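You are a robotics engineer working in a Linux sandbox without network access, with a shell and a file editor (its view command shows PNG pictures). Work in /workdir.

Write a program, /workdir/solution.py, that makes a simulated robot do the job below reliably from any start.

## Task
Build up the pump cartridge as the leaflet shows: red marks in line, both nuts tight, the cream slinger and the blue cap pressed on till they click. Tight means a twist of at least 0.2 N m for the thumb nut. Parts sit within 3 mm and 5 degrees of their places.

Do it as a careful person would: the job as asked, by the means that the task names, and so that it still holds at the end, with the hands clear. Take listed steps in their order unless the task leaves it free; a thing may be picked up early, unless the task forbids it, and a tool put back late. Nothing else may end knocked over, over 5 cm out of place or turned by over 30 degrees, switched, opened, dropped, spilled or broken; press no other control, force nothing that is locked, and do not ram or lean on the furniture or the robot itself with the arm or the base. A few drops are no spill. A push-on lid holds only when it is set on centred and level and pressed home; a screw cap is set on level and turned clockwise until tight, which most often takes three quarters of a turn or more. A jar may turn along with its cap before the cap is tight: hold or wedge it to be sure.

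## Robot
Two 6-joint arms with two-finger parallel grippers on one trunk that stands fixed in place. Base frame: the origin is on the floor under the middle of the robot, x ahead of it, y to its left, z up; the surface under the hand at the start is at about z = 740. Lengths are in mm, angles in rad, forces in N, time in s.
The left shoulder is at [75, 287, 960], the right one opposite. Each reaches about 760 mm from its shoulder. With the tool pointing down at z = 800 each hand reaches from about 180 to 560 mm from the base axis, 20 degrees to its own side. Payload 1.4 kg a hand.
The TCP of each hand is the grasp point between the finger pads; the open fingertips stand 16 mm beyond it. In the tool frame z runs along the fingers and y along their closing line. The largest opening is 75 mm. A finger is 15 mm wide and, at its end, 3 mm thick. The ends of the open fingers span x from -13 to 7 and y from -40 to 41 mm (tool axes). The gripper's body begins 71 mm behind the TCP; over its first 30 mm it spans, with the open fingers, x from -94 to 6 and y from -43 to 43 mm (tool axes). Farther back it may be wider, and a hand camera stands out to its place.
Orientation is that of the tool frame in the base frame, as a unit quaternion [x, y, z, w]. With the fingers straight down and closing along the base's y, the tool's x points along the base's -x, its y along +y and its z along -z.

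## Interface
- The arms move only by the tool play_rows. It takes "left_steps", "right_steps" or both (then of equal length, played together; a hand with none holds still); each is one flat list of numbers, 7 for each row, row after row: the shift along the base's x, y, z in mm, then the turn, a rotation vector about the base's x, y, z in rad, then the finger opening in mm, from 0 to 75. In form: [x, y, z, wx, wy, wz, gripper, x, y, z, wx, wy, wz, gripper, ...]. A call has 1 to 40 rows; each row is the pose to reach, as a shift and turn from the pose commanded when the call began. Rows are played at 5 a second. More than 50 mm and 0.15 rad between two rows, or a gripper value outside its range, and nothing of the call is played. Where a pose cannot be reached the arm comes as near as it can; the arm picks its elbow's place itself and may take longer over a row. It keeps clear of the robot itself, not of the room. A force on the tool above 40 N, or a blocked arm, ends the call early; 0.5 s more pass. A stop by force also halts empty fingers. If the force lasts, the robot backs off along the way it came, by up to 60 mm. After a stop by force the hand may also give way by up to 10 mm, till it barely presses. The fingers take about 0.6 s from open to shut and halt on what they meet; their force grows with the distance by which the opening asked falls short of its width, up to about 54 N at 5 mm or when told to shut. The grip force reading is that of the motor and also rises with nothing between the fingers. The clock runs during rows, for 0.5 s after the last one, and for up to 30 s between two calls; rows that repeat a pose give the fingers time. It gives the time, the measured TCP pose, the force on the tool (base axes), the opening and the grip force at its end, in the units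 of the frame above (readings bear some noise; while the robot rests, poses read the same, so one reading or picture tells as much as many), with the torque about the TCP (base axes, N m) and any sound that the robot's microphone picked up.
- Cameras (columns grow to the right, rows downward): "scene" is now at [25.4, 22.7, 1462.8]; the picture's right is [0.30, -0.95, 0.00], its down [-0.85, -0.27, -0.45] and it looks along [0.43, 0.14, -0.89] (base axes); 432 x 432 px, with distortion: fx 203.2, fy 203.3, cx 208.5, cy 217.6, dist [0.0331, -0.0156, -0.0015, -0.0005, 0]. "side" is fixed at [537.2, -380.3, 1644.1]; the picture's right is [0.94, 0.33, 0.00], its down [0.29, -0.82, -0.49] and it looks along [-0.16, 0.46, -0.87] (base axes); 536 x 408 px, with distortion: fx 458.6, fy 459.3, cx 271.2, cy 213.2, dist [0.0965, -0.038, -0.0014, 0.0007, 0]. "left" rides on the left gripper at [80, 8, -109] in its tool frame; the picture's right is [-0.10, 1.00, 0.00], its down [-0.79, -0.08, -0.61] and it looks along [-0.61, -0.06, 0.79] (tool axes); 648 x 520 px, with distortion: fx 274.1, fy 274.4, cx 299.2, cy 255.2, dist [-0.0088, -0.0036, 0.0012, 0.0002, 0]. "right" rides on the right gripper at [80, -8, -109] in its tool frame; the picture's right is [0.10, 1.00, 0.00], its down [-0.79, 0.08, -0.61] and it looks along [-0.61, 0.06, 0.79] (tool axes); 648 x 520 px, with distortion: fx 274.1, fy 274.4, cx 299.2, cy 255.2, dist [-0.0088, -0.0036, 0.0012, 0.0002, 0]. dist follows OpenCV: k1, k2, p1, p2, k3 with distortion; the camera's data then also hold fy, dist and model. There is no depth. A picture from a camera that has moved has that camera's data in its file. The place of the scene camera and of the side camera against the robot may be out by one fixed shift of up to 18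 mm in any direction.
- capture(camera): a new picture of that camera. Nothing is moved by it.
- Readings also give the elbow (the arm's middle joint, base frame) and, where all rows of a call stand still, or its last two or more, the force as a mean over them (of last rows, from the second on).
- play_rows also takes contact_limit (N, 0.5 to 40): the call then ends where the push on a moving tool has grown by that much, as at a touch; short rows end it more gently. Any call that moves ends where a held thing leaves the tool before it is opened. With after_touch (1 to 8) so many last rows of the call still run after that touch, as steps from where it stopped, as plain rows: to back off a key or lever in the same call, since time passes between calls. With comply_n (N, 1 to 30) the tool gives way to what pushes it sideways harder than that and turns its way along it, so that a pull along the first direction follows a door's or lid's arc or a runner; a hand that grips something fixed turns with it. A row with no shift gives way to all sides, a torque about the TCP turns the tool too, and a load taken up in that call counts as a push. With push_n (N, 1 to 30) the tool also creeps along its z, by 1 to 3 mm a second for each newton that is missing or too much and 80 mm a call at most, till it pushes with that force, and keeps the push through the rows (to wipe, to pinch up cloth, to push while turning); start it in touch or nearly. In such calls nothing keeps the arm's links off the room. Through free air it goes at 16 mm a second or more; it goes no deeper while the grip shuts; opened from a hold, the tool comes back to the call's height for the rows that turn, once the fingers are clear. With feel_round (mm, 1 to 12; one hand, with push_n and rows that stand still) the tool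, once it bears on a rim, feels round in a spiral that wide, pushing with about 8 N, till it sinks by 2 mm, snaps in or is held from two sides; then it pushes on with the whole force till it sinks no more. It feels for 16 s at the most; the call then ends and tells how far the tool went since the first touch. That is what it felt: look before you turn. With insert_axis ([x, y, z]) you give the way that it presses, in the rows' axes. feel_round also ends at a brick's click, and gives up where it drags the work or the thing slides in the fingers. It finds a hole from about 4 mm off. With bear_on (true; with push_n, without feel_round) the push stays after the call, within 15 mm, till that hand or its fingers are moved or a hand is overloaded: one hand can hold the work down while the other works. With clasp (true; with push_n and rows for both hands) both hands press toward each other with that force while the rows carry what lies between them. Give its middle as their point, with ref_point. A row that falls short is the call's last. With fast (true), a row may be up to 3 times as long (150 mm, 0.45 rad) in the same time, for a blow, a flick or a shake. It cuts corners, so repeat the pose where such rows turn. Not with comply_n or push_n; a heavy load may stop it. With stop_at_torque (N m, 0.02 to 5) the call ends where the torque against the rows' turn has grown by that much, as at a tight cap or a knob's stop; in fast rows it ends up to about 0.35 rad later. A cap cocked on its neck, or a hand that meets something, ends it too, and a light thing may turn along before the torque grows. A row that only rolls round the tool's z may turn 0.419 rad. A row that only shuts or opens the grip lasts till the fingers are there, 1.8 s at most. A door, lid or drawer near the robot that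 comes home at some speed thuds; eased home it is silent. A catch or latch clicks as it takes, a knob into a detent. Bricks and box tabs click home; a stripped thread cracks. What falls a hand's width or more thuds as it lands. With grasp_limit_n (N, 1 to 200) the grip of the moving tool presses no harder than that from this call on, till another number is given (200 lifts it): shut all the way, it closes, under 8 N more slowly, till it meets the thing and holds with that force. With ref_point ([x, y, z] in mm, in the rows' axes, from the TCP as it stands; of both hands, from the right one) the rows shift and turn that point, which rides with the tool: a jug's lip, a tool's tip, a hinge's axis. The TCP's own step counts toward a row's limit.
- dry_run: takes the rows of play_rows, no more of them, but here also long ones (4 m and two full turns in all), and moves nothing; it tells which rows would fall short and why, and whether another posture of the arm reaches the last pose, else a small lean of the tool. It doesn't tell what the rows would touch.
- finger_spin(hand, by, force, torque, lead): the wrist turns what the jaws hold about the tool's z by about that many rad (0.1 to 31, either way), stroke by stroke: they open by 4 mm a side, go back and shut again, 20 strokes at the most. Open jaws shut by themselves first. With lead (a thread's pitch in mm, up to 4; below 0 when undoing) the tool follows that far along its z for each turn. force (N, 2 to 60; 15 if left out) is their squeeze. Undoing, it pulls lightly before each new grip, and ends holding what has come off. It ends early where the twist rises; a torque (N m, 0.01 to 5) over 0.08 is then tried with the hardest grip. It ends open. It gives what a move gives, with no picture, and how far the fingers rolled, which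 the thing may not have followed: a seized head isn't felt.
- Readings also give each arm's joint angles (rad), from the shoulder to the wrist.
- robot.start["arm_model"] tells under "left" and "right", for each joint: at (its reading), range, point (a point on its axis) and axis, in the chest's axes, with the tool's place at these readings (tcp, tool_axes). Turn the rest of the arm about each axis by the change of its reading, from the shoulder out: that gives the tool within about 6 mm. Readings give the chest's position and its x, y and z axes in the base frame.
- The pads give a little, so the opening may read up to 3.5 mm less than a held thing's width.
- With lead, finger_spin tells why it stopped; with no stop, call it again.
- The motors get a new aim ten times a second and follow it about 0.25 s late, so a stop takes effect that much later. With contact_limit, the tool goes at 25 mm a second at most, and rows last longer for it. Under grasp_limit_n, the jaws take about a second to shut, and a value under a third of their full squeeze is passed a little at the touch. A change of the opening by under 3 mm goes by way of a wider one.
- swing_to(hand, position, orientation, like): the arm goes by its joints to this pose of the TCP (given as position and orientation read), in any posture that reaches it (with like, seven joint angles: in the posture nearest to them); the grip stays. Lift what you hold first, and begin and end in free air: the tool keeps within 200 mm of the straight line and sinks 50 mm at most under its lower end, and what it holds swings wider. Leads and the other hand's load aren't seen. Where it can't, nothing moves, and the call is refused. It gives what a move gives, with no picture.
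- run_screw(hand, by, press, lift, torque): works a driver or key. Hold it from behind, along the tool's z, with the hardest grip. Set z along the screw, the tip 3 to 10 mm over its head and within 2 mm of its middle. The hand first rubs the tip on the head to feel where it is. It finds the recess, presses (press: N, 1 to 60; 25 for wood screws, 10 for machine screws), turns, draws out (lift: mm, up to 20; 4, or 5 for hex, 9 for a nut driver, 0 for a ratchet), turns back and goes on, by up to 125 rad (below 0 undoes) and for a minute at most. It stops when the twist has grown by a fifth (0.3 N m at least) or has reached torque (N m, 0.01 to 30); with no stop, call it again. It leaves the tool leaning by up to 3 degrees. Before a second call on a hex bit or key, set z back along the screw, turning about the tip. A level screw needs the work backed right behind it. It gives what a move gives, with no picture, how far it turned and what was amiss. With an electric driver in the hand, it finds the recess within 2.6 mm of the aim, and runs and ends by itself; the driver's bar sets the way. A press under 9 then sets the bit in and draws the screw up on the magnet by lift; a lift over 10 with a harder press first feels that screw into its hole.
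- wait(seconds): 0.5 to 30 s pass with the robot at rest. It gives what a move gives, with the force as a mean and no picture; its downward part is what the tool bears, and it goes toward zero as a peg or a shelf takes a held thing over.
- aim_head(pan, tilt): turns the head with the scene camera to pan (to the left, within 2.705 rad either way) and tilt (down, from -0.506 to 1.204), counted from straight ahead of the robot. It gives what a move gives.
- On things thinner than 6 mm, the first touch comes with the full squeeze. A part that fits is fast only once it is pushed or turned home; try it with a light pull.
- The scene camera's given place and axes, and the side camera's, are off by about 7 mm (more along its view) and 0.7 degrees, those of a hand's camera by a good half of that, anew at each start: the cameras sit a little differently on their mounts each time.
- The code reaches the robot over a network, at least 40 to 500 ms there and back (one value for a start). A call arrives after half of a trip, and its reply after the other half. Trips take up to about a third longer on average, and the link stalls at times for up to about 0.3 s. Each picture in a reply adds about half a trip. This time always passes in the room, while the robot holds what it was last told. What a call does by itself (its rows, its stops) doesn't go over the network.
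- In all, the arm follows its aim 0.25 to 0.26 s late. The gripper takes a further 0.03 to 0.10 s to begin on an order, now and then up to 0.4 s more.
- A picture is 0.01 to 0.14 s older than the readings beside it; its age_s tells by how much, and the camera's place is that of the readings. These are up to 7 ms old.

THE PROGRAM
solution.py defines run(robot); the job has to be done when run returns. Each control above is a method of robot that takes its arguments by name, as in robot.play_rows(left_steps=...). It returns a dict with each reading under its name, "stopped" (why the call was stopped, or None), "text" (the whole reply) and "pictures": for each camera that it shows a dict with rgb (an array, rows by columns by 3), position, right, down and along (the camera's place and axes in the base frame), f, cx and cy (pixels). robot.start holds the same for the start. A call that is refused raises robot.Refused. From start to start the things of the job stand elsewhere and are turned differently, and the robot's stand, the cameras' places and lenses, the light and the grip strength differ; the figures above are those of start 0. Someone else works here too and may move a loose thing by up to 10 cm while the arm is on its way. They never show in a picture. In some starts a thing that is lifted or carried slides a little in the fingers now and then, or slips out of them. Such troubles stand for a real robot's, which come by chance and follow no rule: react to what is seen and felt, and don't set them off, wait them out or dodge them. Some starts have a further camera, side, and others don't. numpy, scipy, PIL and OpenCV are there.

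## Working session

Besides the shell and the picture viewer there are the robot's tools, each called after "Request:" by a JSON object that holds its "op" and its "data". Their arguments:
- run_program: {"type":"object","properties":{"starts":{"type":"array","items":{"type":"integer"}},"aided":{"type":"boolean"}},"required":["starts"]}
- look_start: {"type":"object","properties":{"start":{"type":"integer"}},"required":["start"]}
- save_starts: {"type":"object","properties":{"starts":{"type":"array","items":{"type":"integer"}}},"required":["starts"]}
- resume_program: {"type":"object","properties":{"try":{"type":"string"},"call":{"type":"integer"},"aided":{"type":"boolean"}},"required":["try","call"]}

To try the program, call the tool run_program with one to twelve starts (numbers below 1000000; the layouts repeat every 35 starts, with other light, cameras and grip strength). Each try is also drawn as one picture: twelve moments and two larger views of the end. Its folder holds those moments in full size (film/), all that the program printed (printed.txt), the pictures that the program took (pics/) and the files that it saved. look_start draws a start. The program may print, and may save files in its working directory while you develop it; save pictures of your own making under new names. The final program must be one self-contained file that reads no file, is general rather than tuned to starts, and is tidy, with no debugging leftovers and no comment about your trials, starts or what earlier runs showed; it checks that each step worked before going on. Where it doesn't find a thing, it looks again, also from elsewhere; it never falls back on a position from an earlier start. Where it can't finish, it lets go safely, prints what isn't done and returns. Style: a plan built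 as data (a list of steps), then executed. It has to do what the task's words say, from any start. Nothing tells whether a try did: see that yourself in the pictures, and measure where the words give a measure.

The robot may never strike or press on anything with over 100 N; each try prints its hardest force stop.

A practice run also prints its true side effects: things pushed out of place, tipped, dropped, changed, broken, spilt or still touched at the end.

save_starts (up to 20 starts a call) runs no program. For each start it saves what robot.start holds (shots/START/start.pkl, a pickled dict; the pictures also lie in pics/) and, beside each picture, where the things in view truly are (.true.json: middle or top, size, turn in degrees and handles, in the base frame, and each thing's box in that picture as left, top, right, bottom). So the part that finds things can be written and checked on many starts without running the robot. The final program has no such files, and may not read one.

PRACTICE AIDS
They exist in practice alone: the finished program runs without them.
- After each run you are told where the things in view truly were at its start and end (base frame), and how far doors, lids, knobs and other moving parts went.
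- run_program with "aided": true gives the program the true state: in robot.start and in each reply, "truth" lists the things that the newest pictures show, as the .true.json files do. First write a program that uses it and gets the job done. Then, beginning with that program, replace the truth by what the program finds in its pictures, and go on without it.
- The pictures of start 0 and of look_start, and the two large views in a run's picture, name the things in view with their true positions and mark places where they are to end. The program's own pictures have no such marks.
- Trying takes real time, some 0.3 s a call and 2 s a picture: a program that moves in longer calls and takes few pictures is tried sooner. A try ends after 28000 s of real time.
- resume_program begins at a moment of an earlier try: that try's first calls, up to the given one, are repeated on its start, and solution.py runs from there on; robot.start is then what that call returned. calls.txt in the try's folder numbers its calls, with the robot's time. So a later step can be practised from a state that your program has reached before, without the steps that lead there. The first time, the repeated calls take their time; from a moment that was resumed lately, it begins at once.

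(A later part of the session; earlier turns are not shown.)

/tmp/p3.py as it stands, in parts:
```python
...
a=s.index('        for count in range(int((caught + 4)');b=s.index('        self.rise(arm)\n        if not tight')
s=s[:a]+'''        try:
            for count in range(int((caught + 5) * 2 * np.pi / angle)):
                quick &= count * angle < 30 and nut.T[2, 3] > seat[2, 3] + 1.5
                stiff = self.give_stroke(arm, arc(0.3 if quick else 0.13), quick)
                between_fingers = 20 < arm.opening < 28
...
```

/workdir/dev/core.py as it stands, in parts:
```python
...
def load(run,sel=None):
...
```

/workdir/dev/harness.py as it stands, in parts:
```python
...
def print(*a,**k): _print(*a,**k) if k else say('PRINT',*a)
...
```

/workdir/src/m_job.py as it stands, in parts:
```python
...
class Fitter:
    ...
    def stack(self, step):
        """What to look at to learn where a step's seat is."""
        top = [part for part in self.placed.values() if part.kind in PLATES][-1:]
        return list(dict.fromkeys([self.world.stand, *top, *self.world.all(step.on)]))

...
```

Request:
{"op": "run_program", "data": {"starts": [362,363,364,365,366,367,368,369,370,371,372,373], "aided": false}}

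```text
start 362: the program ran to its end; ended at 1980 s after 724 calls; force stops 0; side effects: none; picture: runs/042_start362/film.png
truly, at the start (base frame, mm): cartridge stand middle [498.0, 97.0, 794.0], turned -16.0 degrees; thick stator ring middle [351.0, 348.0, 766.0], turned 41.0 degrees; middle plate middle [406.0, 529.0, 760.0], turned -22.0 degrees; thin stator ring middle [279.0, 570.0, 758.0], turned -57.0 degrees; end cover middle [589.0, 439.0, 754.0], turned -84.0 degrees; tall rotor middle [580.0, 556.0, 764.0], turned 34.0 degrees; short rotor middle [491.0, 423.0, 777.0], turned 19.0 degrees; long vane middle [346.0, -82.0, 760.0], turned -92.0 degrees; short vane middle [401.0, -10.0, 748.0], turned -113.0 degrees; dowel pin middle [411.0, -85.0, 759.0], turned -92.0 degrees; clamp washer middle [407.0, -195.0, 764.0], turned -92.0 degrees; long vane middle [344.0, -137.0, 760.0], turned -92.0 degrees; short vane middle [290.0, 115.0, 748.0], turned -135.0 degrees; dowel pin middle [409.0, -140.0, 759.0], turned -92.0 degrees; clamp washer middle [404.0, -250.0, 764.0], turned -92.0 degrees; bearing bush middle [264.0, -275.0, 748.0], turned 119.0 degrees
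truly, at the end (base frame, mm): cartridge stand middle [455.0, 113.0, 794.0], turned -17.0 degrees; thick stator ring middle [455.0, 112.0, 785.0], turned -17.0 degrees; middle plate middle [456.0, 113.0, 801.0], turned -17.0 degrees; thin stator ring middle [456.0, 112.0, 814.0], turned -17.0 degrees; end cover middle [456.0, 112.0, 828.0], turned -17.0 degrees; tall rotor middle [456.0, 112.0, 789.0], turned -17.0 degrees; short rotor middle [456.0, 112.0, 828.0], turned 163.0 degrees; clamp washer middle [494.0, 101.0, 836.0], turned -107.0 degrees; clamp washer middle [416.0, 124.0, 836.0], turned -62.0 degrees; bearing bush middle [456.0, 112.0, 833.0], turned 88.0 degrees; exhaust valve middle [462.0, 133.0, 835.0], turned -104.0 degrees; thumb nut middle [494.0, 101.0, 847.0], turned 117.0 degrees; thumb nut middle [417.0, 124.0, 847.0], turned 0.0 degrees; gas ballast cap middle [450.0, 91.0, 838.0], turned 24.0 degrees; oil slinger middle [456.0, 112.0, 848.0], turned 87.0 degrees; castings board middle [414.0, 417.0, 747.0], turned -93.0 degrees
trying again: the dowel pin does not go in
trying again: something is in the way of the short vane
trying again: something is in the way of the short vane
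The cartridge is built up.

start 363: the program ran to its end; ended at 2298 s after 772 calls; force stops 0; side effects: none; picture: runs/042_start363/film.png
truly, at the start (base frame, mm): cartridge stand middle [419.0, 189.0, 794.0], turned -179.0 degrees; thick stator ring middle [565.0, 560.0, 766.0], turned 22.0 degrees; middle plate middle [393.0, 517.0, 760.0], turned -148.0 degrees; thin stator ring middle [263.0, 591.0, 757.0], turned -90.0 degrees; end cover middle [340.0, 399.0, 761.0], turned 0.0 degrees; tall rotor middle [292.0, 228.0, 766.0], turned 38.0 degrees; short rotor middle [549.0, 375.0, 777.0], turned -106.0 degrees; long vane middle [331.0, -40.0, 760.0], turned -90.0 degrees; short vane middle [665.0, -174.0, 748.0], turned 52.0 degrees; dowel pin middle [396.0, -40.0, 759.0], turned -90.0 degrees; clamp washer middle [396.0, -150.0, 764.0], turned -90.0 degrees; long vane middle [331.0, -95.0, 760.0], turned -90.0 degrees; short vane middle [489.0, 96.0, 748.0], turned 65.0 degrees; dowel pin middle [396.0, -95.0, 759.0], turned -90.0 degrees; clamp washer middle [396.0, -205.0, 764.0], turned -90.0 degrees; bearing bush middle [263.0, -6.0, 748.0], turned 147.0 degrees
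truly, at the end (base frame, mm): cartridge stand middle [419.0, 189.0, 794.0], turned -179.0 degrees; thick stator ring middle [419.0, 189.0, 785.0], turned 180.0 degrees; middle plate middle [418.0, 188.0, 801.0], turned -179.0 degrees; thin stator ring middle [419.0, 188.0, 814.0], turned -179.0 degrees; end cover middle [419.0, 189.0, 828.0], turned -179.0 degrees; tall rotor middle [418.0, 188.0, 789.0], turned 0.0 degrees; short rotor middle [418.0, 189.0, 828.0], turned 180.0 degrees; short vane middle [434.0, 188.0, 814.0], turned 179.0 degrees; clamp washer middle [378.0, 187.0, 836.0], turned -104.0 degrees; clamp washer middle [459.0, 190.0, 836.0], turned -70.0 degrees; bearing bush middle [418.0, 189.0, 833.0], turned 49.0 degrees; exhaust valve middle [419.0, 167.0, 835.0], turned 62.0 degrees; thumb nut middle [378.0, 188.0, 847.0], turned -176.0 degrees; thumb nut middle [459.0, 189.0, 847.0], turned -137.0 degrees; gas ballast cap middle [418.0, 210.0, 838.0], turned -129.0 degrees; oil slinger middle [418.0, 189.0, 848.0], turned 133.0 degrees
trying again: the thick stator ring is not where it was
trying again: the middle plate does not go home
trying again: the thumb nut is not where it was
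trying again: the bearing bush does not go in
trying again: the bearing bush does not go in
The cartridge is built up.

start 364: the program ran to its end; ended at 2508 s after 796 calls; force stops 0; side effects: none; picture: runs/042_start364/film.png
truly, at the start (base frame, mm): cartridge stand middle [616.0, 75.0, 794.0], turned 178.0 degrees; thick stator ring middle [405.0, 385.0, 766.0], turned 174.0 degrees; middle plate middle [541.0, 402.0, 760.0], turned 173.0 degrees; thin stator ring middle [627.0, 497.0, 763.0], turned 166.0 degrees; end cover middle [390.0, 212.0, 746.0], turned 93.0 degrees; tall rotor middle [533.0, 206.0, 766.0], turned 6.0 degrees; short rotor middle [519.0, 312.0, 777.0], turned 148.0 degrees; long vane middle [431.0, -90.0, 760.0], turned -90.0 degrees; short vane middle [349.0, -174.0, 748.0], turned 90.0 degrees; dowel pin middle [496.0, -90.0, 759.0], turned -90.0 degrees; clamp washer middle [496.0, -200.0, 764.0], turned -90.0 degrees; long vane middle [431.0, -145.0, 760.0], turned -90.0 degrees; short vane middle [716.0, -90.0, 748.0], turned -54.0 degrees; dowel pin middle [496.0, -145.0, 759.0], turned -90.0 degrees; clamp washer middle [496.0, -255.0, 764.0], turned -90.0 degrees; bearing bush middle [483.0, 112.0, 748.0], turned 8.0 degrees
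truly, at the end (base frame, mm): cartridge stand middle [444.0, 82.0, 794.0], turned -137.0 degrees; thick stator ring middle [444.0, 81.0, 785.0], turned -137.0 degrees; middle plate middle [443.0, 82.0, 801.0], turned -137.0 degrees; thin stator ring middle [444.0, 81.0, 814.0], turned -137.0 degrees; end cover middle [444.0, 82.0, 828.0], turned -138.0 degrees; tall rotor middle [444.0, 82.0, 789.0], turned -137.0 degrees; short rotor middle [444.0, 82.0, 828.0], turned 44.0 degrees; clamp washer middle [474.0, 110.0, 836.0], turned -44.0 degrees; clamp washer middle [414.0, 54.0, 836.0], turned 73.0 degrees; bearing bush middle [444.0, 82.0, 833.0], turned -47.0 degrees; exhaust valve middle [458.0, 66.0, 835.0], turned -156.0 degrees; thumb nut middle [414.0, 54.0, 847.0], turned -127.0 degrees; thumb nut middle [474.0, 109.0, 847.0], turned 32.0 degrees; gas ballast cap middle [430.0, 98.0, 838.0], turned -21.0 degrees; oil slinger middle [444.0, 82.0, 848.0], turned 68.0 degrees; small parts board middle [536.0, -175.0, 751.0], turned -90.0 degrees
trying again: the tall rotor is not where it was
The cartridge is built up.

start 365: the program ran to its end; ended at 2975 s after 983 calls; force stops 0; side effects: none; picture: runs/042_start365/film.png
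truly, at the start (base frame, mm): cartridge stand middle [611.0, 284.0, 794.0], turned 8.0 degrees; thick stator ring middle [411.0, 299.0, 751.0], turned 162.0 degrees; middle plate middle [672.0, 474.0, 757.0], turned 80.0 degrees; thin stator ring middle [424.0, 623.0, 763.0], turned 173.0 degrees; end cover middle [475.0, 176.0, 746.0], turned 93.0 degrees; tall rotor middle [566.0, 763.0, 766.0], turned 54.0 degrees; short rotor middle [473.0, 388.0, 769.0], turned -17.0 degrees; long vane middle [431.0, 60.0, 760.0], turned -90.0 degrees; short vane middle [566.0, 191.0, 748.0], turned -50.0 degrees; dowel pin middle [496.0, 60.0, 759.0], turned -90.0 degrees; clamp washer middle [496.0, -50.0, 764.0], turned -90.0 degrees; long vane middle [431.0, 5.0, 760.0], turned -90.0 degrees; short vane middle [356.0, 84.0, 748.0], turned -142.0 degrees; dowel pin middle [496.0, 5.0, 759.0], turned -90.0 degrees; clamp washer middle [496.0, -105.0, 764.0], turned -90.0 degrees; bearing bush middle [452.0, -191.0, 748.0], turned 41.0 degrees
truly, at the end (base frame, mm): cartridge stand middle [567.0, 281.0, 794.0], turned 7.0 degrees; thick stator ring middle [567.0, 282.0, 785.0], turned 7.0 degrees; middle plate middle [568.0, 282.0, 801.0], turned 7.0 degrees; thin stator ring middle [567.0, 282.0, 814.0], turned 7.0 degrees; end cover middle [567.0, 281.0, 828.0], turned 7.0 degrees; tall rotor middle [567.0, 282.0, 789.0], turned 7.0 degrees; short rotor middle [568.0, 281.0, 828.0], turned 7.0 degrees; clamp washer middle [606.0, 286.0, 836.0], turned 0.0 degrees; short vane middle [583.0, 283.0, 814.0], turned -174.0 degrees; clamp washer middle [527.0, 276.0, 836.0], turned -74.0 degrees; bearing bush middle [567.0, 282.0, 833.0], turned 140.0 degrees; exhaust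 valve middle [565.0, 303.0, 835.0], turned -148.0 degrees; thumb nut middle [527.0, 276.0, 847.0], turned -110.0 degrees; thumb nut middle [607.0, 286.0, 847.0], turned 149.0 degrees; gas ballast cap middle [570.0, 260.0, 839.0], turned -31.0 degrees; oil slinger middle [568.0, 281.0, 848.0], turned 56.0 degrees
trying again: the fingers, 0.2 mm apart, missed the middle plate
trying again: stopped in row 6 (left hand): the held thing left the tool; the commanded pose is now the measured one
trying again: stopped in row 7 (left hand): the held thing left the tool; the commanded pose is now the measured one
trying again: the red valve does not go in
trying again: the red valve does not go in
The cartridge is built up.

start 366: the program ran to its end; ended at 2413 s after 835 calls; force stops 0; side effects: none; picture: runs/042_start366/film.png
truly, at the start (base frame, mm): cartridge stand middle [520.0, 303.0, 794.0], turned 80.0 degrees; thick stator ring middle [388.0, 350.0, 751.0], turned 116.0 degrees; middle plate middle [392.0, 633.0, 760.0], turned 29.0 degrees; thin stator ring middle [625.0, 676.0, 757.0], turned 171.0 degrees; end cover middle [357.0, 506.0, 761.0], turned -122.0 degrees; tall rotor middle [609.0, 169.0, 766.0], turned 6.0 degrees; short rotor middle [257.0, 650.0, 762.0], turned -172.0 degrees; long vane middle [331.0, 60.0, 760.0], turned -90.0 degrees; short vane middle [427.0, 240.0, 748.0], turned 129.0 degrees; dowel pin middle [396.0, 60.0, 759.0], turned -90.0 degrees; clamp washer middle [396.0, -50.0, 764.0], turned -90.0 degrees; long vane middle [331.0, 5.0, 760.0], turned -90.0 degrees; short vane middle [617.0, -135.0, 748.0], turned 127.0 degrees; dowel pin middle [396.0, 5.0, 759.0], turned -90.0 degrees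; clamp washer middle [396.0, -105.0, 764.0], turned -90.0 degrees; bearing bush middle [633.0, -98.0, 748.0], turned -78.0 degrees
truly, at the end (base frame, mm): cartridge stand middle [510.0, 300.0, 794.0], turned 53.0 degrees; thick stator ring middle [511.0, 300.0, 785.0], turned 53.0 degrees; middle plate middle [509.0, 300.0, 801.0], turned 53.0 degrees; thin stator ring middle [509.0, 300.0, 814.0], turned 53.0 degrees; end cover middle [511.0, 300.0, 828.0], turned 53.0 degrees; tall rotor middle [510.0, 300.0, 789.0], turned 54.0 degrees; short rotor middle [510.0, 300.0, 828.0], turned 54.0 degrees; long vane middle [501.0, 287.0, 785.0], turned 54.0 degrees; short vane middle [519.0, 313.0, 814.0], turned -126.0 degrees; dowel pin middle [480.0, 288.0, 775.0], turned 9.0 degrees; clamp washer middle [535.0, 332.0, 836.0], turned -43.0 degrees; long vane middle [520.0, 313.0, 785.0], turned 54.0 degrees; short vane middle [500.0, 286.0, 814.0], turned 54.0 degrees; clamp washer middle [486.0, 267.0, 836.0], turned 167.0 degrees; bearing bush middle [511.0, 300.0, 833.0], turned -13.0 degrees; exhaust valve middle [494.0, 313.0, 835.0], turned 96.0 degrees
trying again: stopped in row 7 (left hand): the held thing left the tool; the commanded pose is now the measured one
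trying again: stopped in row 21 (left hand): the arm was blocked (hand on something outside); the commanded pose is now the measured one
trying again: stopped in row 8 (left hand): the arm was blocked (hand on something outside); the commanded pose is now the measured one
trying again: stopped in row 15 (right hand): the arm was blocked; the commanded pose is now the measured one
trying again: stopped in row 6 (right hand): the arm was blocked; the commanded pose is now the measured one
trying again: the fingers, 28.9 mm apart, missed the short vane
trying again: stopped in row 1 (left hand): the held thing left the tool; the commanded pose is now the measured one
The cartridge is built up.

start 367: the program ran to its end; ended at 1759 s after 637 calls; force stops 0; side effects: none; picture: runs/042_start367/film.png
truly, at the start (base frame, mm): cartridge stand middle [471.0, 264.0, 794.0], turned 8.0 degrees; thick stator ring middle [298.0, 222.0, 751.0], turned -93.0 degrees; middle plate middle [407.0, 652.0, 760.0], turned 106.0 degrees; thin stator ring middle [257.0, 586.0, 756.0], turned -83.0 degrees; end cover middle [529.0, 471.0, 761.0], turned -99.0 degrees; tall rotor middle [283.0, 484.0, 764.0], turned -3.0 degrees; short rotor middle [580.0, 612.0, 770.0], turned -34.0 degrees; long vane middle [331.0, 10.0, 760.0], turned -90.0 degrees; short vane middle [412.0, 137.0, 748.0], turned -27.0 degrees; dowel pin middle [396.0, 10.0, 759.0], turned -90.0 degrees; clamp washer middle [396.0, -100.0, 764.0], turned -90.0 degrees; long vane middle [331.0, -45.0, 760.0], turned -90.0 degrees; short vane middle [267.0, -203.0, 748.0], turned 175.0 degrees; dowel pin middle [396.0, -45.0, 759.0], turned -90.0 degrees; clamp washer middle [396.0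, -155.0, 764.0], turned -90.0 degrees; bearing bush middle [261.0, -79.0, 748.0], turned -12.0 degrees
truly, at the end (base frame, mm): cartridge stand middle [471.0, 264.0, 794.0], turned 8.0 degrees; thick stator ring middle [472.0, 264.0, 785.0], turned 8.0 degrees; middle plate middle [472.0, 264.0, 801.0], turned 9.0 degrees; thin stator ring middle [472.0, 264.0, 814.0], turned 8.0 degrees; end cover middle [471.0, 263.0, 828.0], turned 9.0 degrees; tall rotor middle [471.0, 264.0, 789.0], turned 9.0 degrees; short rotor middle [471.0, 263.0, 828.0], turned 9.0 degrees; long vane middle [455.0, 261.0, 785.0], turned 10.0 degrees; short vane middle [488.0, 266.0, 814.0], turned 9.0 degrees; clamp washer middle [512.0, 269.0, 836.0], turned 92.0 degrees; clamp washer middle [432.0, 257.0, 836.0], turned -21.0 degrees; bearing bush middle [471.0, 263.0, 833.0], turned -93.0 degrees; exhaust valve middle [468.0, 284.0, 835.0], turned 137.0 degrees; thumb nut middle [431.0, 258.0, 847.0], turned 47.0 degrees; thumb nut middle [511.0, 269.0, 847.0], turned -95.0 degrees; gas ballast cap middle [474.0, 242.0, 838.0], turned -93.0 degrees
trying again: the left arm cannot go straight there
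The cartridge is built up.

start 368: the program ran to its end; ended at 1907 s after 701 calls; force stops 0; side effects: none; picture: runs/042_start368/film.png
truly, at the start (base frame, mm): cartridge stand middle [594.0, 178.0, 794.0], turned -133.0 degrees; thick stator ring middle [404.0, 578.0, 763.0], turned -117.0 degrees; middle plate middle [397.0, 456.0, 760.0], turned -157.0 degrees; thin stator ring middle [615.0, 620.0, 757.0], turned -92.0 degrees; end cover middle [390.0, 255.0, 746.0], turned -122.0 degrees; tall rotor middle [506.0, 664.0, 766.0], turned -69.0 degrees; short rotor middle [646.0, 443.0, 777.0], turned -85.0 degrees; long vane middle [449.0, -42.0, 760.0], turned -91.0 degrees; short vane middle [396.0, 86.0, 748.0], turned -111.0 degrees; dowel pin middle [514.0, -43.0, 759.0], turned -91.0 degrees; clamp washer middle [512.0, -153.0, 764.0], turned -91.0 degrees; long vane middle [448.0, -97.0, 760.0], turned -91.0 degrees; short vane middle [429.0, 116.0, 748.0], turned 170.0 degrees; dowel pin middle [513.0, -98.0, 759.0], turned -91.0 degrees; clamp washer middle [511.0, -208.0, 764.0], turned -91.0 degrees; bearing bush middle [524.0, -343.0, 748.0], turned -121.0 degrees
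truly, at the end (base frame, mm): cartridge stand middle [553.0, 182.0, 794.0], turned -136.0 degrees; thick stator ring middle [554.0, 182.0, 785.0], turned -136.0 degrees; middle plate middle [553.0, 183.0, 801.0], turned -136.0 degrees; thin stator ring middle [554.0, 183.0, 814.0], turned -136.0 degrees; end cover middle [554.0, 183.0, 828.0], turned -136.0 degrees; tall rotor middle [553.0, 182.0, 789.0], turned -137.0 degrees; short rotor middle [553.0, 183.0, 828.0], turned -137.0 degrees; clamp washer middle [524.0, 154.0, 836.0], turned -16.0 degrees; clamp washer middle [582.0, 210.0, 836.0], turned 14.0 degrees; bearing bush middle [554.0, 183.0, 833.0], turned -49.0 degrees; exhaust valve middle [569.0, 167.0, 835.0], turned 53.0 degrees; thumb nut middle [524.0, 154.0, 847.0], turned -109.0 degrees; thumb nut middle [583.0, 210.0, 847.0], turned -66.0 degrees; gas ballast cap middle [539.0, 198.0, 838.0], turned 76.0 degrees; oil slinger middle [553.0, 183.0, 848.0], turned 86.0 degrees; castings board middle [536.0, 455.0, 747.0], turned -90.0 degrees
trying again: the thick stator ring is not where it was
trying again: the washer does not go home
trying again: the red valve does not go in
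The cartridge is built up.

start 369: the program ran to its end; ended at 2263 s after 805 calls; force stops 0; side effects: none; picture: runs/042_start369/film.png
truly, at the start (base frame, mm): cartridge stand middle [566.0, 116.0, 794.0], turned 52.0 degrees; thick stator ring middle [394.0, 255.0, 761.0], turned 142.0 degrees; middle plate middle [524.0, 515.0, 760.0], turned 172.0 degrees; thin stator ring middle [526.0, 378.0, 763.0], turned -88.0 degrees; end cover middle [396.0, 97.0, 746.0], turned -65.0 degrees; tall rotor middle [673.0, 542.0, 764.0], turned 11.0 degrees; short rotor middle [431.0, 352.0, 777.0], turned 71.0 degrees; long vane middle [381.0, -90.0, 760.0], turned -90.0 degrees; short vane middle [410.0, -326.0, 748.0], turned 151.0 degrees; dowel pin middle [446.0, -90.0, 759.0], turned -90.0 degrees; clamp washer middle [446.0, -200.0, 764.0], turned -90.0 degrees; long vane middle [381.0, -145.0, 760.0], turned -90.0 degrees; short vane middle [303.0, -126.0, 748.0], turned -29.0 degrees; dowel pin middle [446.0, -145.0, 759.0], turned -90.0 degrees; clamp washer middle [446.0, -255.0, 764.0], turned -90.0 degrees; bearing bush middle [313.0, -238.0, 748.0], turned -14.0 degrees
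truly, at the end (base frame, mm): cartridge stand middle [379.0, 68.0, 794.0], turned 41.0 degrees; thick stator ring middle [379.0, 69.0, 785.0], turned 41.0 degrees; middle plate middle [379.0, 69.0, 801.0], turned 41.0 degrees; thin stator ring middle [380.0, 68.0, 814.0], turned 41.0 degrees; end cover middle [380.0, 68.0, 828.0], turned 41.0 degrees; tall rotor middle [379.0, 68.0, 789.0], turned -139.0 degrees; short rotor middle [380.0, 69.0, 828.0], turned -139.0 degrees; clamp washer middle [410.0, 94.0, 836.0], turned 162.0 degrees; short vane middle [390.0, 78.0, 814.0], turned 41.0 degrees; clamp washer middle [348.0, 42.0, 836.0], turned 57.0 degrees; bearing bush middle [380.0, 68.0, 833.0], turned -77.0 degrees; exhaust valve middle [365.0, 85.0, 835.0], turned 59.0 degrees; thumb nut middle [410.0, 95.0, 847.0], turned -141.0 degrees; thumb nut middle [348.0, 42.0, 847.0], turned 53.0 degrees; gas ballast cap middle [394.0, 52.0, 838.0], turned 48.0 degrees; oil slinger middle [380.0, 69.0, 848.0], turned 41.0 degrees
trying again: stopped in row 4 (right hand): the arm was blocked; the commanded pose is now the measured one
trying again: the short rotor is not where it was
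trying again: the short rotor does not go in
trying again: the red valve does not go home
The cartridge is built up.

start 370: the program ran to its end; ended at 1860 s after 675 calls; force stops 0; side effects: none; picture: runs/042_start370/film.png
truly, at the start (base frame, mm): cartridge stand middle [405.0, 194.0, 794.0], turned 84.0 degrees; thick stator ring middle [302.0, 403.0, 766.0], turned -27.0 degrees; middle plate middle [623.0, 568.0, 745.0], turned 76.0 degrees; thin stator ring middle [265.0, 648.0, 757.0], turned 84.0 degrees; end cover middle [492.0, 637.0, 761.0], turned 88.0 degrees; tall rotor middle [540.0, 342.0, 766.0], turned 58.0 degrees; short rotor middle [412.0, 611.0, 777.0], turned -121.0 degrees; long vane middle [331.0, 10.0, 760.0], turned -90.0 degrees; short vane middle [449.0, -270.0, 748.0], turned 124.0 degrees; dowel pin middle [396.0, 10.0, 759.0], turned -90.0 degrees; clamp washer middle [396.0, -100.0, 764.0], turned -90.0 degrees; long vane middle [331.0, -45.0, 760.0], turned -90.0 degrees; short vane middle [479.0, -276.0, 748.0], turned 150.0 degrees; dowel pin middle [396.0, -45.0, 759.0], turned -90.0 degrees; clamp washer middle [396.0, -155.0, 764.0], turned -90.0 degrees; bearing bush middle [336.0, 312.0, 748.0], turned -19.0 degrees
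truly, at the end (base frame, mm): cartridge stand middle [404.0, 194.0, 794.0], turned 84.0 degrees; thick stator ring middle [405.0, 194.0, 785.0], turned 84.0 degrees; middle plate middle [405.0, 195.0, 801.0], turned -96.0 degrees; thin stator ring middle [405.0, 195.0, 814.0], turned 84.0 degrees; end cover middle [404.0, 194.0, 828.0], turned 85.0 degrees; tall rotor middle [404.0, 194.0, 789.0], turned 84.0 degrees; short rotor middle [404.0, 194.0, 828.0], turned -96.0 degrees; clamp washer middle [408.0, 234.0, 836.0], turned -95.0 degrees; short vane middle [402.0, 178.0, 814.0], turned -96.0 degrees; clamp washer middle [400.0, 154.0, 836.0], turned -173.0 degrees; bearing bush middle [404.0, 193.0, 833.0], turned 9.0 degrees; exhaust valve middle [383.0, 196.0, 835.0], turned 122.0 degrees; thumb nut middle [400.0, 154.0, 847.0], turned -162.0 degrees; thumb nut middle [408.0, 235.0, 847.0], turned -16.0 degrees; gas ballast cap middle [426.0, 192.0, 838.0], turned -11.0 degrees; oil slinger middle [404.0, 194.0, 848.0], turned -83.0 degrees
trying again: stopped in row 9 (left hand): the held thing left the tool; the commanded pose is now the measured one
trying again: the short vane does not go in
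The cartridge is built up.

start 371: the program ran to its end; ended at 2547 s after 775 calls; force stops 0; side effects: none; picture: runs/042_start371/film.png
truly, at the start (base frame, mm): cartridge stand middle [517.0, 111.0, 794.0], turned -1.0 degrees; thick stator ring middle [293.0, 310.0, 766.0], turned 169.0 degrees; middle plate middle [510.0, 557.0, 758.0], turned 83.0 degrees; thin stator ring middle [325.0, 461.0, 763.0], turned 13.0 degrees; end cover middle [540.0, 305.0, 761.0], turned -134.0 degrees; tall rotor middle [578.0, 403.0, 764.0], turned -32.0 degrees; short rotor middle [416.0, 237.0, 762.0], turned 102.0 degrees; long vane middle [331.0, -90.0, 760.0], turned -90.0 degrees; short vane middle [252.0, -320.0, 748.0], turned -86.0 degrees; dowel pin middle [396.0, -90.0, 759.0], turned -90.0 degrees; clamp washer middle [396.0, -200.0, 764.0], turned -90.0 degrees; long vane middle [331.0, -145.0, 760.0], turned -90.0 degrees; short vane middle [256.0, -137.0, 748.0], turned 25.0 degrees; dowel pin middle [396.0, -145.0, 759.0], turned -90.0 degrees; clamp washer middle [396.0, -255.0, 764.0], turned -90.0 degrees; bearing bush middle [387.0, -378.0, 748.0], turned 23.0 degrees
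truly, at the end (base frame, mm): cartridge stand middle [479.0, 130.0, 794.0], turned -4.0 degrees; thick stator ring middle [479.0, 131.0, 785.0], turned -4.0 degrees; middle plate middle [480.0, 131.0, 801.0], turned -4.0 degrees; thin stator ring middle [479.0, 130.0, 814.0], turned -4.0 degrees; end cover middle [480.0, 130.0, 828.0], turned -4.0 degrees; tall rotor middle [480.0, 131.0, 789.0], turned -4.0 degrees; short rotor middle [480.0, 130.0, 828.0], turned 176.0 degrees; clamp washer middle [520.0, 128.0, 836.0], turned -66.0 degrees; short vane middle [496.0, 130.0, 814.0], turned 176.0 degrees; clamp washer middle [439.0, 133.0, 836.0], turned -78.0 degrees; bearing bush middle [480.0, 130.0, 833.0], turned -122.0 degrees; exhaust valve middle [482.0, 151.0, 835.0], turned 5.0 degrees; thumb nut middle [439.0, 133.0, 847.0], turned -171.0 degrees; thumb nut middle [520.0, 128.0, 847.0], turned -30.0 degrees; gas ballast cap middle [479.0, 109.0, 838.0], turned 90.0 degrees; oil slinger middle [480.0, 130.0, 848.0], turned -168.0 degrees
trying again: the left arm cannot go straight there
trying again: the bearing bush does not go in
trying again: the bearing bush does not go in
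The cartridge is built up.

start 372: the program ran to its end; ended at 1814 s after 646 calls; force stops 0; side effects: none; picture: runs/042_start372/film.png
truly, at the start (base frame, mm): cartridge stand middle [392.0, 139.0, 794.0], turned 105.0 degrees; thick stator ring middle [416.0, 515.0, 766.0], turned 30.0 degrees; middle plate middle [669.0, 542.0, 753.0], turned -40.0 degrees; thin stator ring middle [587.0, 271.0, 763.0], turned -82.0 degrees; end cover middle [496.0, 343.0, 761.0], turned -99.0 degrees; tall rotor middle [302.0, 417.0, 766.0], turned 150.0 degrees; short rotor middle [549.0, 483.0, 777.0], turned 110.0 degrees; long vane middle [381.0, -90.0, 760.0], turned -90.0 degrees; dowel pin middle [446.0, -90.0, 759.0], turned -90.0 degrees; clamp washer middle [446.0, -200.0, 764.0], turned -90.0 degrees; long vane middle [381.0, -145.0, 760.0], turned -90.0 degrees; short vane middle [319.0, -101.0, 748.0], turned -167.0 degrees; dowel pin middle [446.0, -145.0, 759.0], turned -90.0 degrees; clamp washer middle [446.0, -255.0, 764.0], turned -90.0 degrees; bearing bush middle [520.0, 71.0, 748.0], turned -10.0 degrees; exhaust valve middle [701.0, -148.0, 750.0], turned -119.0 degrees
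truly, at the end (base frame, mm): cartridge stand middle [391.0, 139.0, 794.0], turned 105.0 degrees; thick stator ring middle [392.0, 139.0, 785.0], turned 105.0 degrees; middle plate middle [392.0, 139.0, 801.0], turned -75.0 degrees; thin stator ring middle [392.0, 139.0, 814.0], turned 105.0 degrees; end cover middle [392.0, 139.0, 828.0], turned 105.0 degrees; tall rotor middle [392.0, 139.0, 789.0], turned 105.0 degrees; short rotor middle [391.0, 139.0, 828.0], turned 104.0 degrees; clamp washer middle [382.0, 179.0, 836.0], turned -4.0 degrees; short vane middle [396.0, 123.0, 814.0], turned 104.0 degrees; clamp washer middle [402.0, 100.0, 836.0], turned 164.0 degrees; bearing bush middle [392.0, 139.0, 833.0], turned 125.0 degrees; exhaust valve middle [371.0, 133.0, 835.0], turned -136.0 degrees; thumb nut middle [381.0, 178.0, 847.0], turned -160.0 degrees; thumb nut middle [402.0, 100.0, 847.0], turned 149.0 degrees; gas ballast cap middle [413.0, 144.0, 838.0], turned 117.0 degrees; oil slinger middle [391.0, 139.0, 848.0], turned -4.0 degrees
trying again: the middle plate is not where it was
trying again: stopped in row 9 (left hand): the held thing left the tool; the commanded pose is now the measured one
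The cartridge is built up.

start 373: the program ran to its end; ended at 2096 s after 767 calls; force stops 0; side effects: none; picture: runs/042_start373/film.png
truly, at the start (base frame, mm): cartridge stand middle [424.0, 97.0, 794.0], turned -147.0 degrees; thick stator ring middle [621.0, 380.0, 766.0], turned -156.0 degrees; middle plate middle [639.0, 630.0, 755.0], turned -105.0 degrees; thin stator ring middle [482.0, 516.0, 763.0], turned -149.0 degrees; end cover middle [591.0, 208.0, 746.0], turned -47.0 degrees; tall rotor middle [467.0, 262.0, 766.0], turned 32.0 degrees; short rotor middle [713.0, 606.0, 762.0], turned 50.0 degrees; long vane middle [431.0, -40.0, 760.0], turned -90.0 degrees; short vane middle [520.0, -310.0, 748.0], turned 105.0 degrees; dowel pin middle [496.0, -40.0, 759.0], turned -90.0 degrees; clamp washer middle [496.0, -150.0, 764.0], turned -90.0 degrees; long vane middle [431.0, -95.0, 760.0], turned -90.0 degrees; short vane middle [442.0, -283.0, 748.0], turned -94.0 degrees; dowel pin middle [496.0, -95.0, 759.0], turned -90.0 degrees; clamp washer middle [496.0, -205.0, 764.0], turned -90.0 degrees; bearing bush middle [682.0, 89.0, 748.0], turned 128.0 degrees
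truly, at the end (base frame, mm): cartridge stand middle [424.0, 97.0, 794.0], turned -147.0 degrees; thick stator ring middle [425.0, 97.0, 785.0], turned -147.0 degrees; middle plate middle [425.0, 97.0, 801.0], turned 33.0 degrees; thin stator ring middle [425.0, 97.0, 814.0], turned -147.0 degrees; end cover middle [424.0, 98.0, 828.0], turned -147.0 degrees; tall rotor middle [424.0, 97.0, 789.0], turned 33.0 degrees; short rotor middle [424.0, 97.0, 828.0], turned 33.0 degrees; long vane middle [410.0, 89.0, 785.0], turned 33.0 degrees; clamp washer middle [459.0, 119.0, 836.0], turned -165.0 degrees; long vane middle [436.0, 105.0, 785.0], turned 33.0 degrees; short vane middle [410.0, 88.0, 814.0], turned -148.0 degrees; clamp washer middle [391.0, 75.0, 836.0], turned -145.0 degrees; bearing bush middle [425.0, 97.0, 833.0], turned 178.0 degrees; exhaust valve middle [436.0, 80.0, 835.0], turned -6.0 degrees; thumb nut middle [458.0, 119.0, 847.0], turned -70.0 degrees; thumb nut middle [390.0, 75.0, 847.0], turned 13.0 degrees
trying again: stopped in row 6 (left hand): the held thing left the tool; the commanded pose is now the measured one
trying again: stopped in row 3 (right hand): the held thing left the tool; the commanded pose is now the measured one
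The cartridge is built up.
```

```bash
cd /workdir; cp solution.py /tmp/solution_42.py; cp -r src /tmp/src_42; cat dev/endv.py; ls runs/042_start366 runs/042_start366/film; python dev/endv.py 042 366:510,300 367:471,264 373:424,97 365:567,281
```

```text
"""endv.py run start:x,y ... : montage of the last hand pictures, cropped round the stack"""
import sys,glob,json,cv2,numpy as np
run=sys.argv[1];tiles=[]
for a in sys.argv[2:]:
    s,p=a.split(':');P=np.array([*map(float,p.split(',')),815.])
    fs=sorted(glob.glob(f'/workdir/runs/{run}_start{s}/pics/*.json'),key=lambda f:int(f.split('/')[-1].split('_')[0]))
    got=[]
    for f in fs[::-1]:
        c=json.load(open(f));d=P-np.array(c['position'])
        z=d@c['along']
        if z<50: continue
        u,v=c['cx']+c['f']*(d@c['right'])/z,c['cy']+c['f']*(d@c['down'])/z
        if not(40<u<608 and 40<v<480): continue
        r=c['f']*75/z
        im=cv2.imread(f[:-4]+'png');S=300/(2*r)
        t=cv2.warpAffine(im,np.array([[S,0,-(u-r)*S],[0,S,-(v-r)*S]]),(300,300),flags=cv2.INTER_CUBIC)
        cv2.putText(t,s+' '+f.split('/')[-1][:-5],(3,14),0,.5,(0,255,255),1);got.append(t)
        if len(got)==2:break
    tiles+=got
while len(tiles)%6: tiles.append(np.zeros_like(tiles[0]))
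cv2.imwrite('/workdir/v/a.png',np.vstack([np.hstack(tiles[i:i+6]) for i in range(0,len(tiles),6)]))
runs/042_start366:
calls.txt
film
film.png
pics
printed.txt
solution.py

runs/042_start366/film:
00_0s.png
01_38s.png
02_156s.png
03_230s.png
04_376s.png
05_532s.png
06_853s.png
07_1176s.png
08_1454s.png
09_1700s.png
10_2107s.png
11_2413s.png
```

View /workdir/v/a.png

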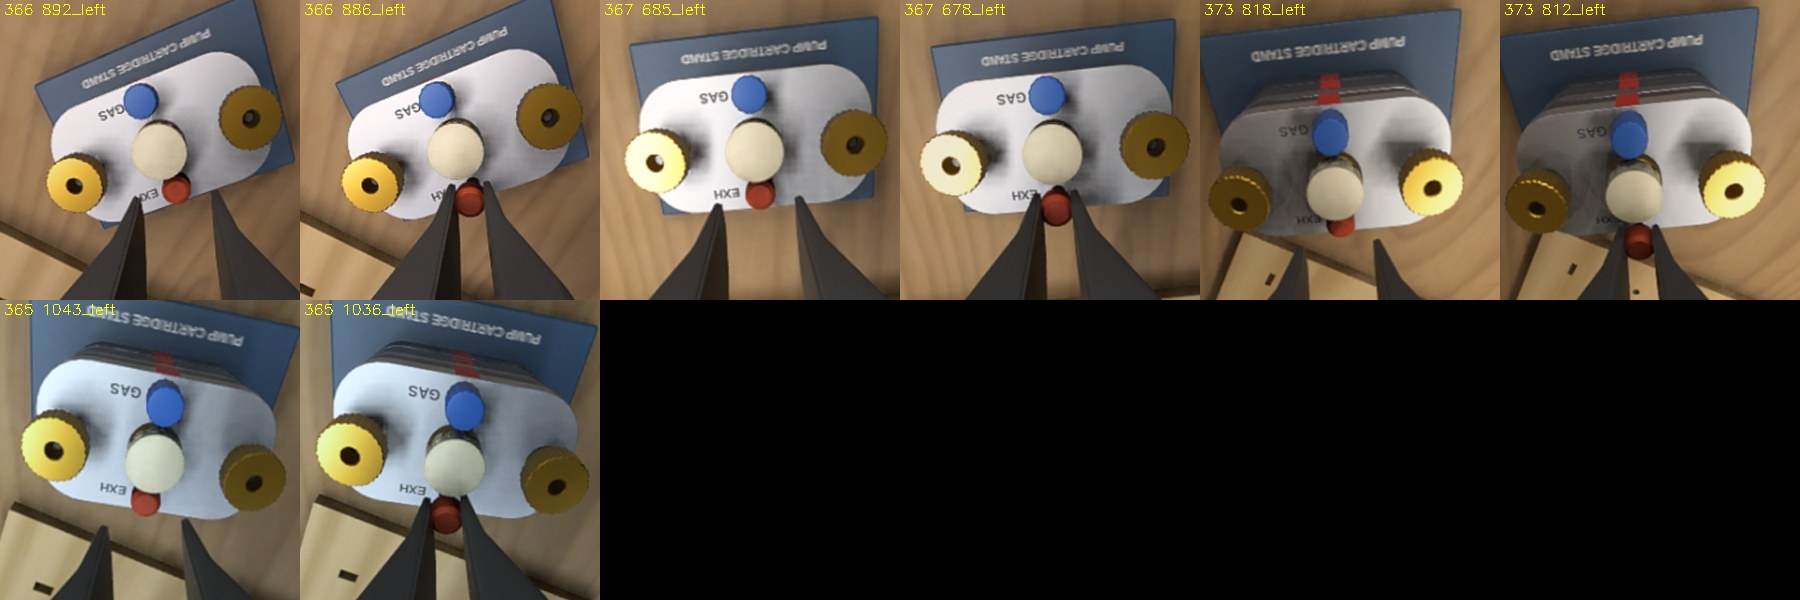

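View /workdir/runs/042_start366/film.png

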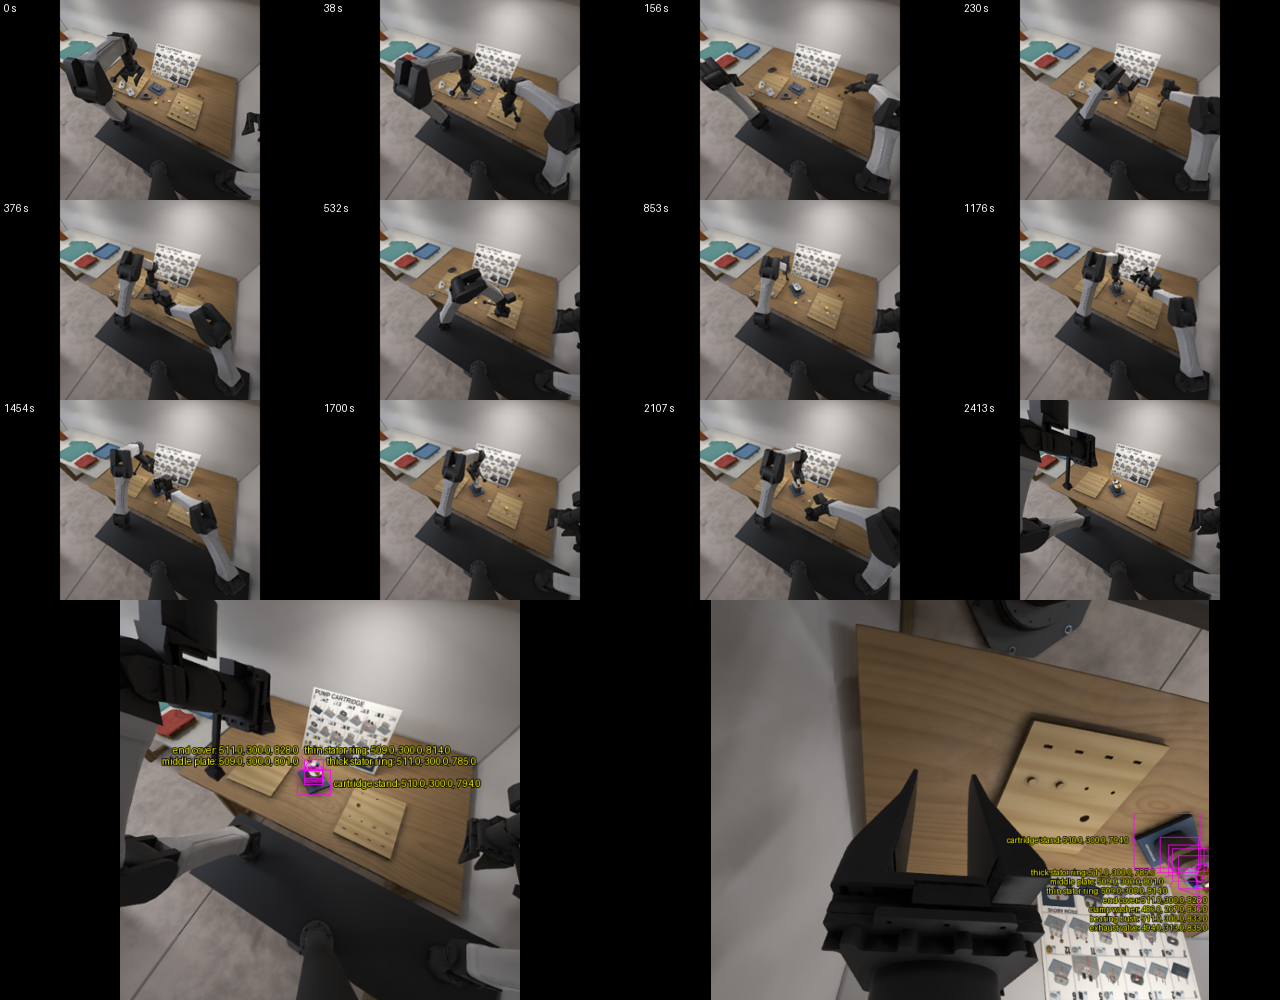

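```bash
cd /workdir/runs; head -5 042_start366/calls.txt | cut -c1-250; grep -n "blocked\|held thing" 042_start36[69]/calls.txt | cut -c1-250; grep -c . 042_start366/calls.txt; grep -i "snap\|click\|thud" 042_*/calls.txt | cut -c1-200 | head -40; ls 042_start366/pics | head -20
```

```text
1 1.5 s play_rows
2 4.5 s play_rows
3 4.7 s capture
4 7.1 s play_rows
5 7.3 s capture
835
000_left.json
000_left.png
000_right.json
000_right.png
000_scene.json
000_scene.png
000_side.json
000_side.png
003_left.json
003_left.png
006_left.json
006_left.png
008_left.json
008_left.png
010_left.json
010_left.png
013_left.json
013_left.png
015_left.json
015_left.png
```

```bash
cd /workdir; cat > dev/seq.py <<'E'
"""seq.py run x,y a b [step] : top-down rectified crops round a point from the hand pictures a..b"""
import sys,glob,json,cv2,numpy as np
run=sys.argv[1];P=np.array([*map(float,sys.argv[2].split(',')),752.]);a,b=map(int,sys.argv[3:5]);step=int(sys.argv[5]) if len(sys.argv)>5 else 1
fs=sorted(glob.glob(f'/workdir/runs/{run}/pics/*.json'),key=lambda f:int(f.split('/')[-1].split('_')[0]));tiles=[];S=200
for f in fs:
    n=int(f.split('/')[-1].split('_')[0])
    if not a<=n<=b: continue
    c=json.load(open(f));g=np.linspace(150,-150,S);G=P+np.stack([*np.meshgrid(g,g,indexing='ij'),np.zeros((S,S))],-1)-np.array(c['position'])
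    z=G@c['along'];u,v=c['cx']+c['f']*(G@c['right'])/z,c['cy']+c['f']*(G@c['down'])/z
    m=S//2
    if z[m,m]<50 or not(20<u[m,m]<628 and 20<v[m,m]<500): continue
    t=cv2.remap(cv2.imread(f[:-4]+'png'),u.astype('f4'),v.astype('f4'),cv2.INTER_LINEAR)
    cv2.putText(t,f.split('/')[-1][:-5],(3,14),0,.5,(0,255,255),1);tiles.append(t)
tiles=tiles[::step];print(len(tiles))
while len(tiles)%8: tiles.append(np.zeros_like(tiles[0]))
cv2.imwrite('/workdir/v/a.png',np.vstack([np.hstack(tiles[i:i+8]) for i in range(0,len(tiles),8)]))
E
python dev/seq.py 042_start366 520,300 60 560 3
```

```text
23
```

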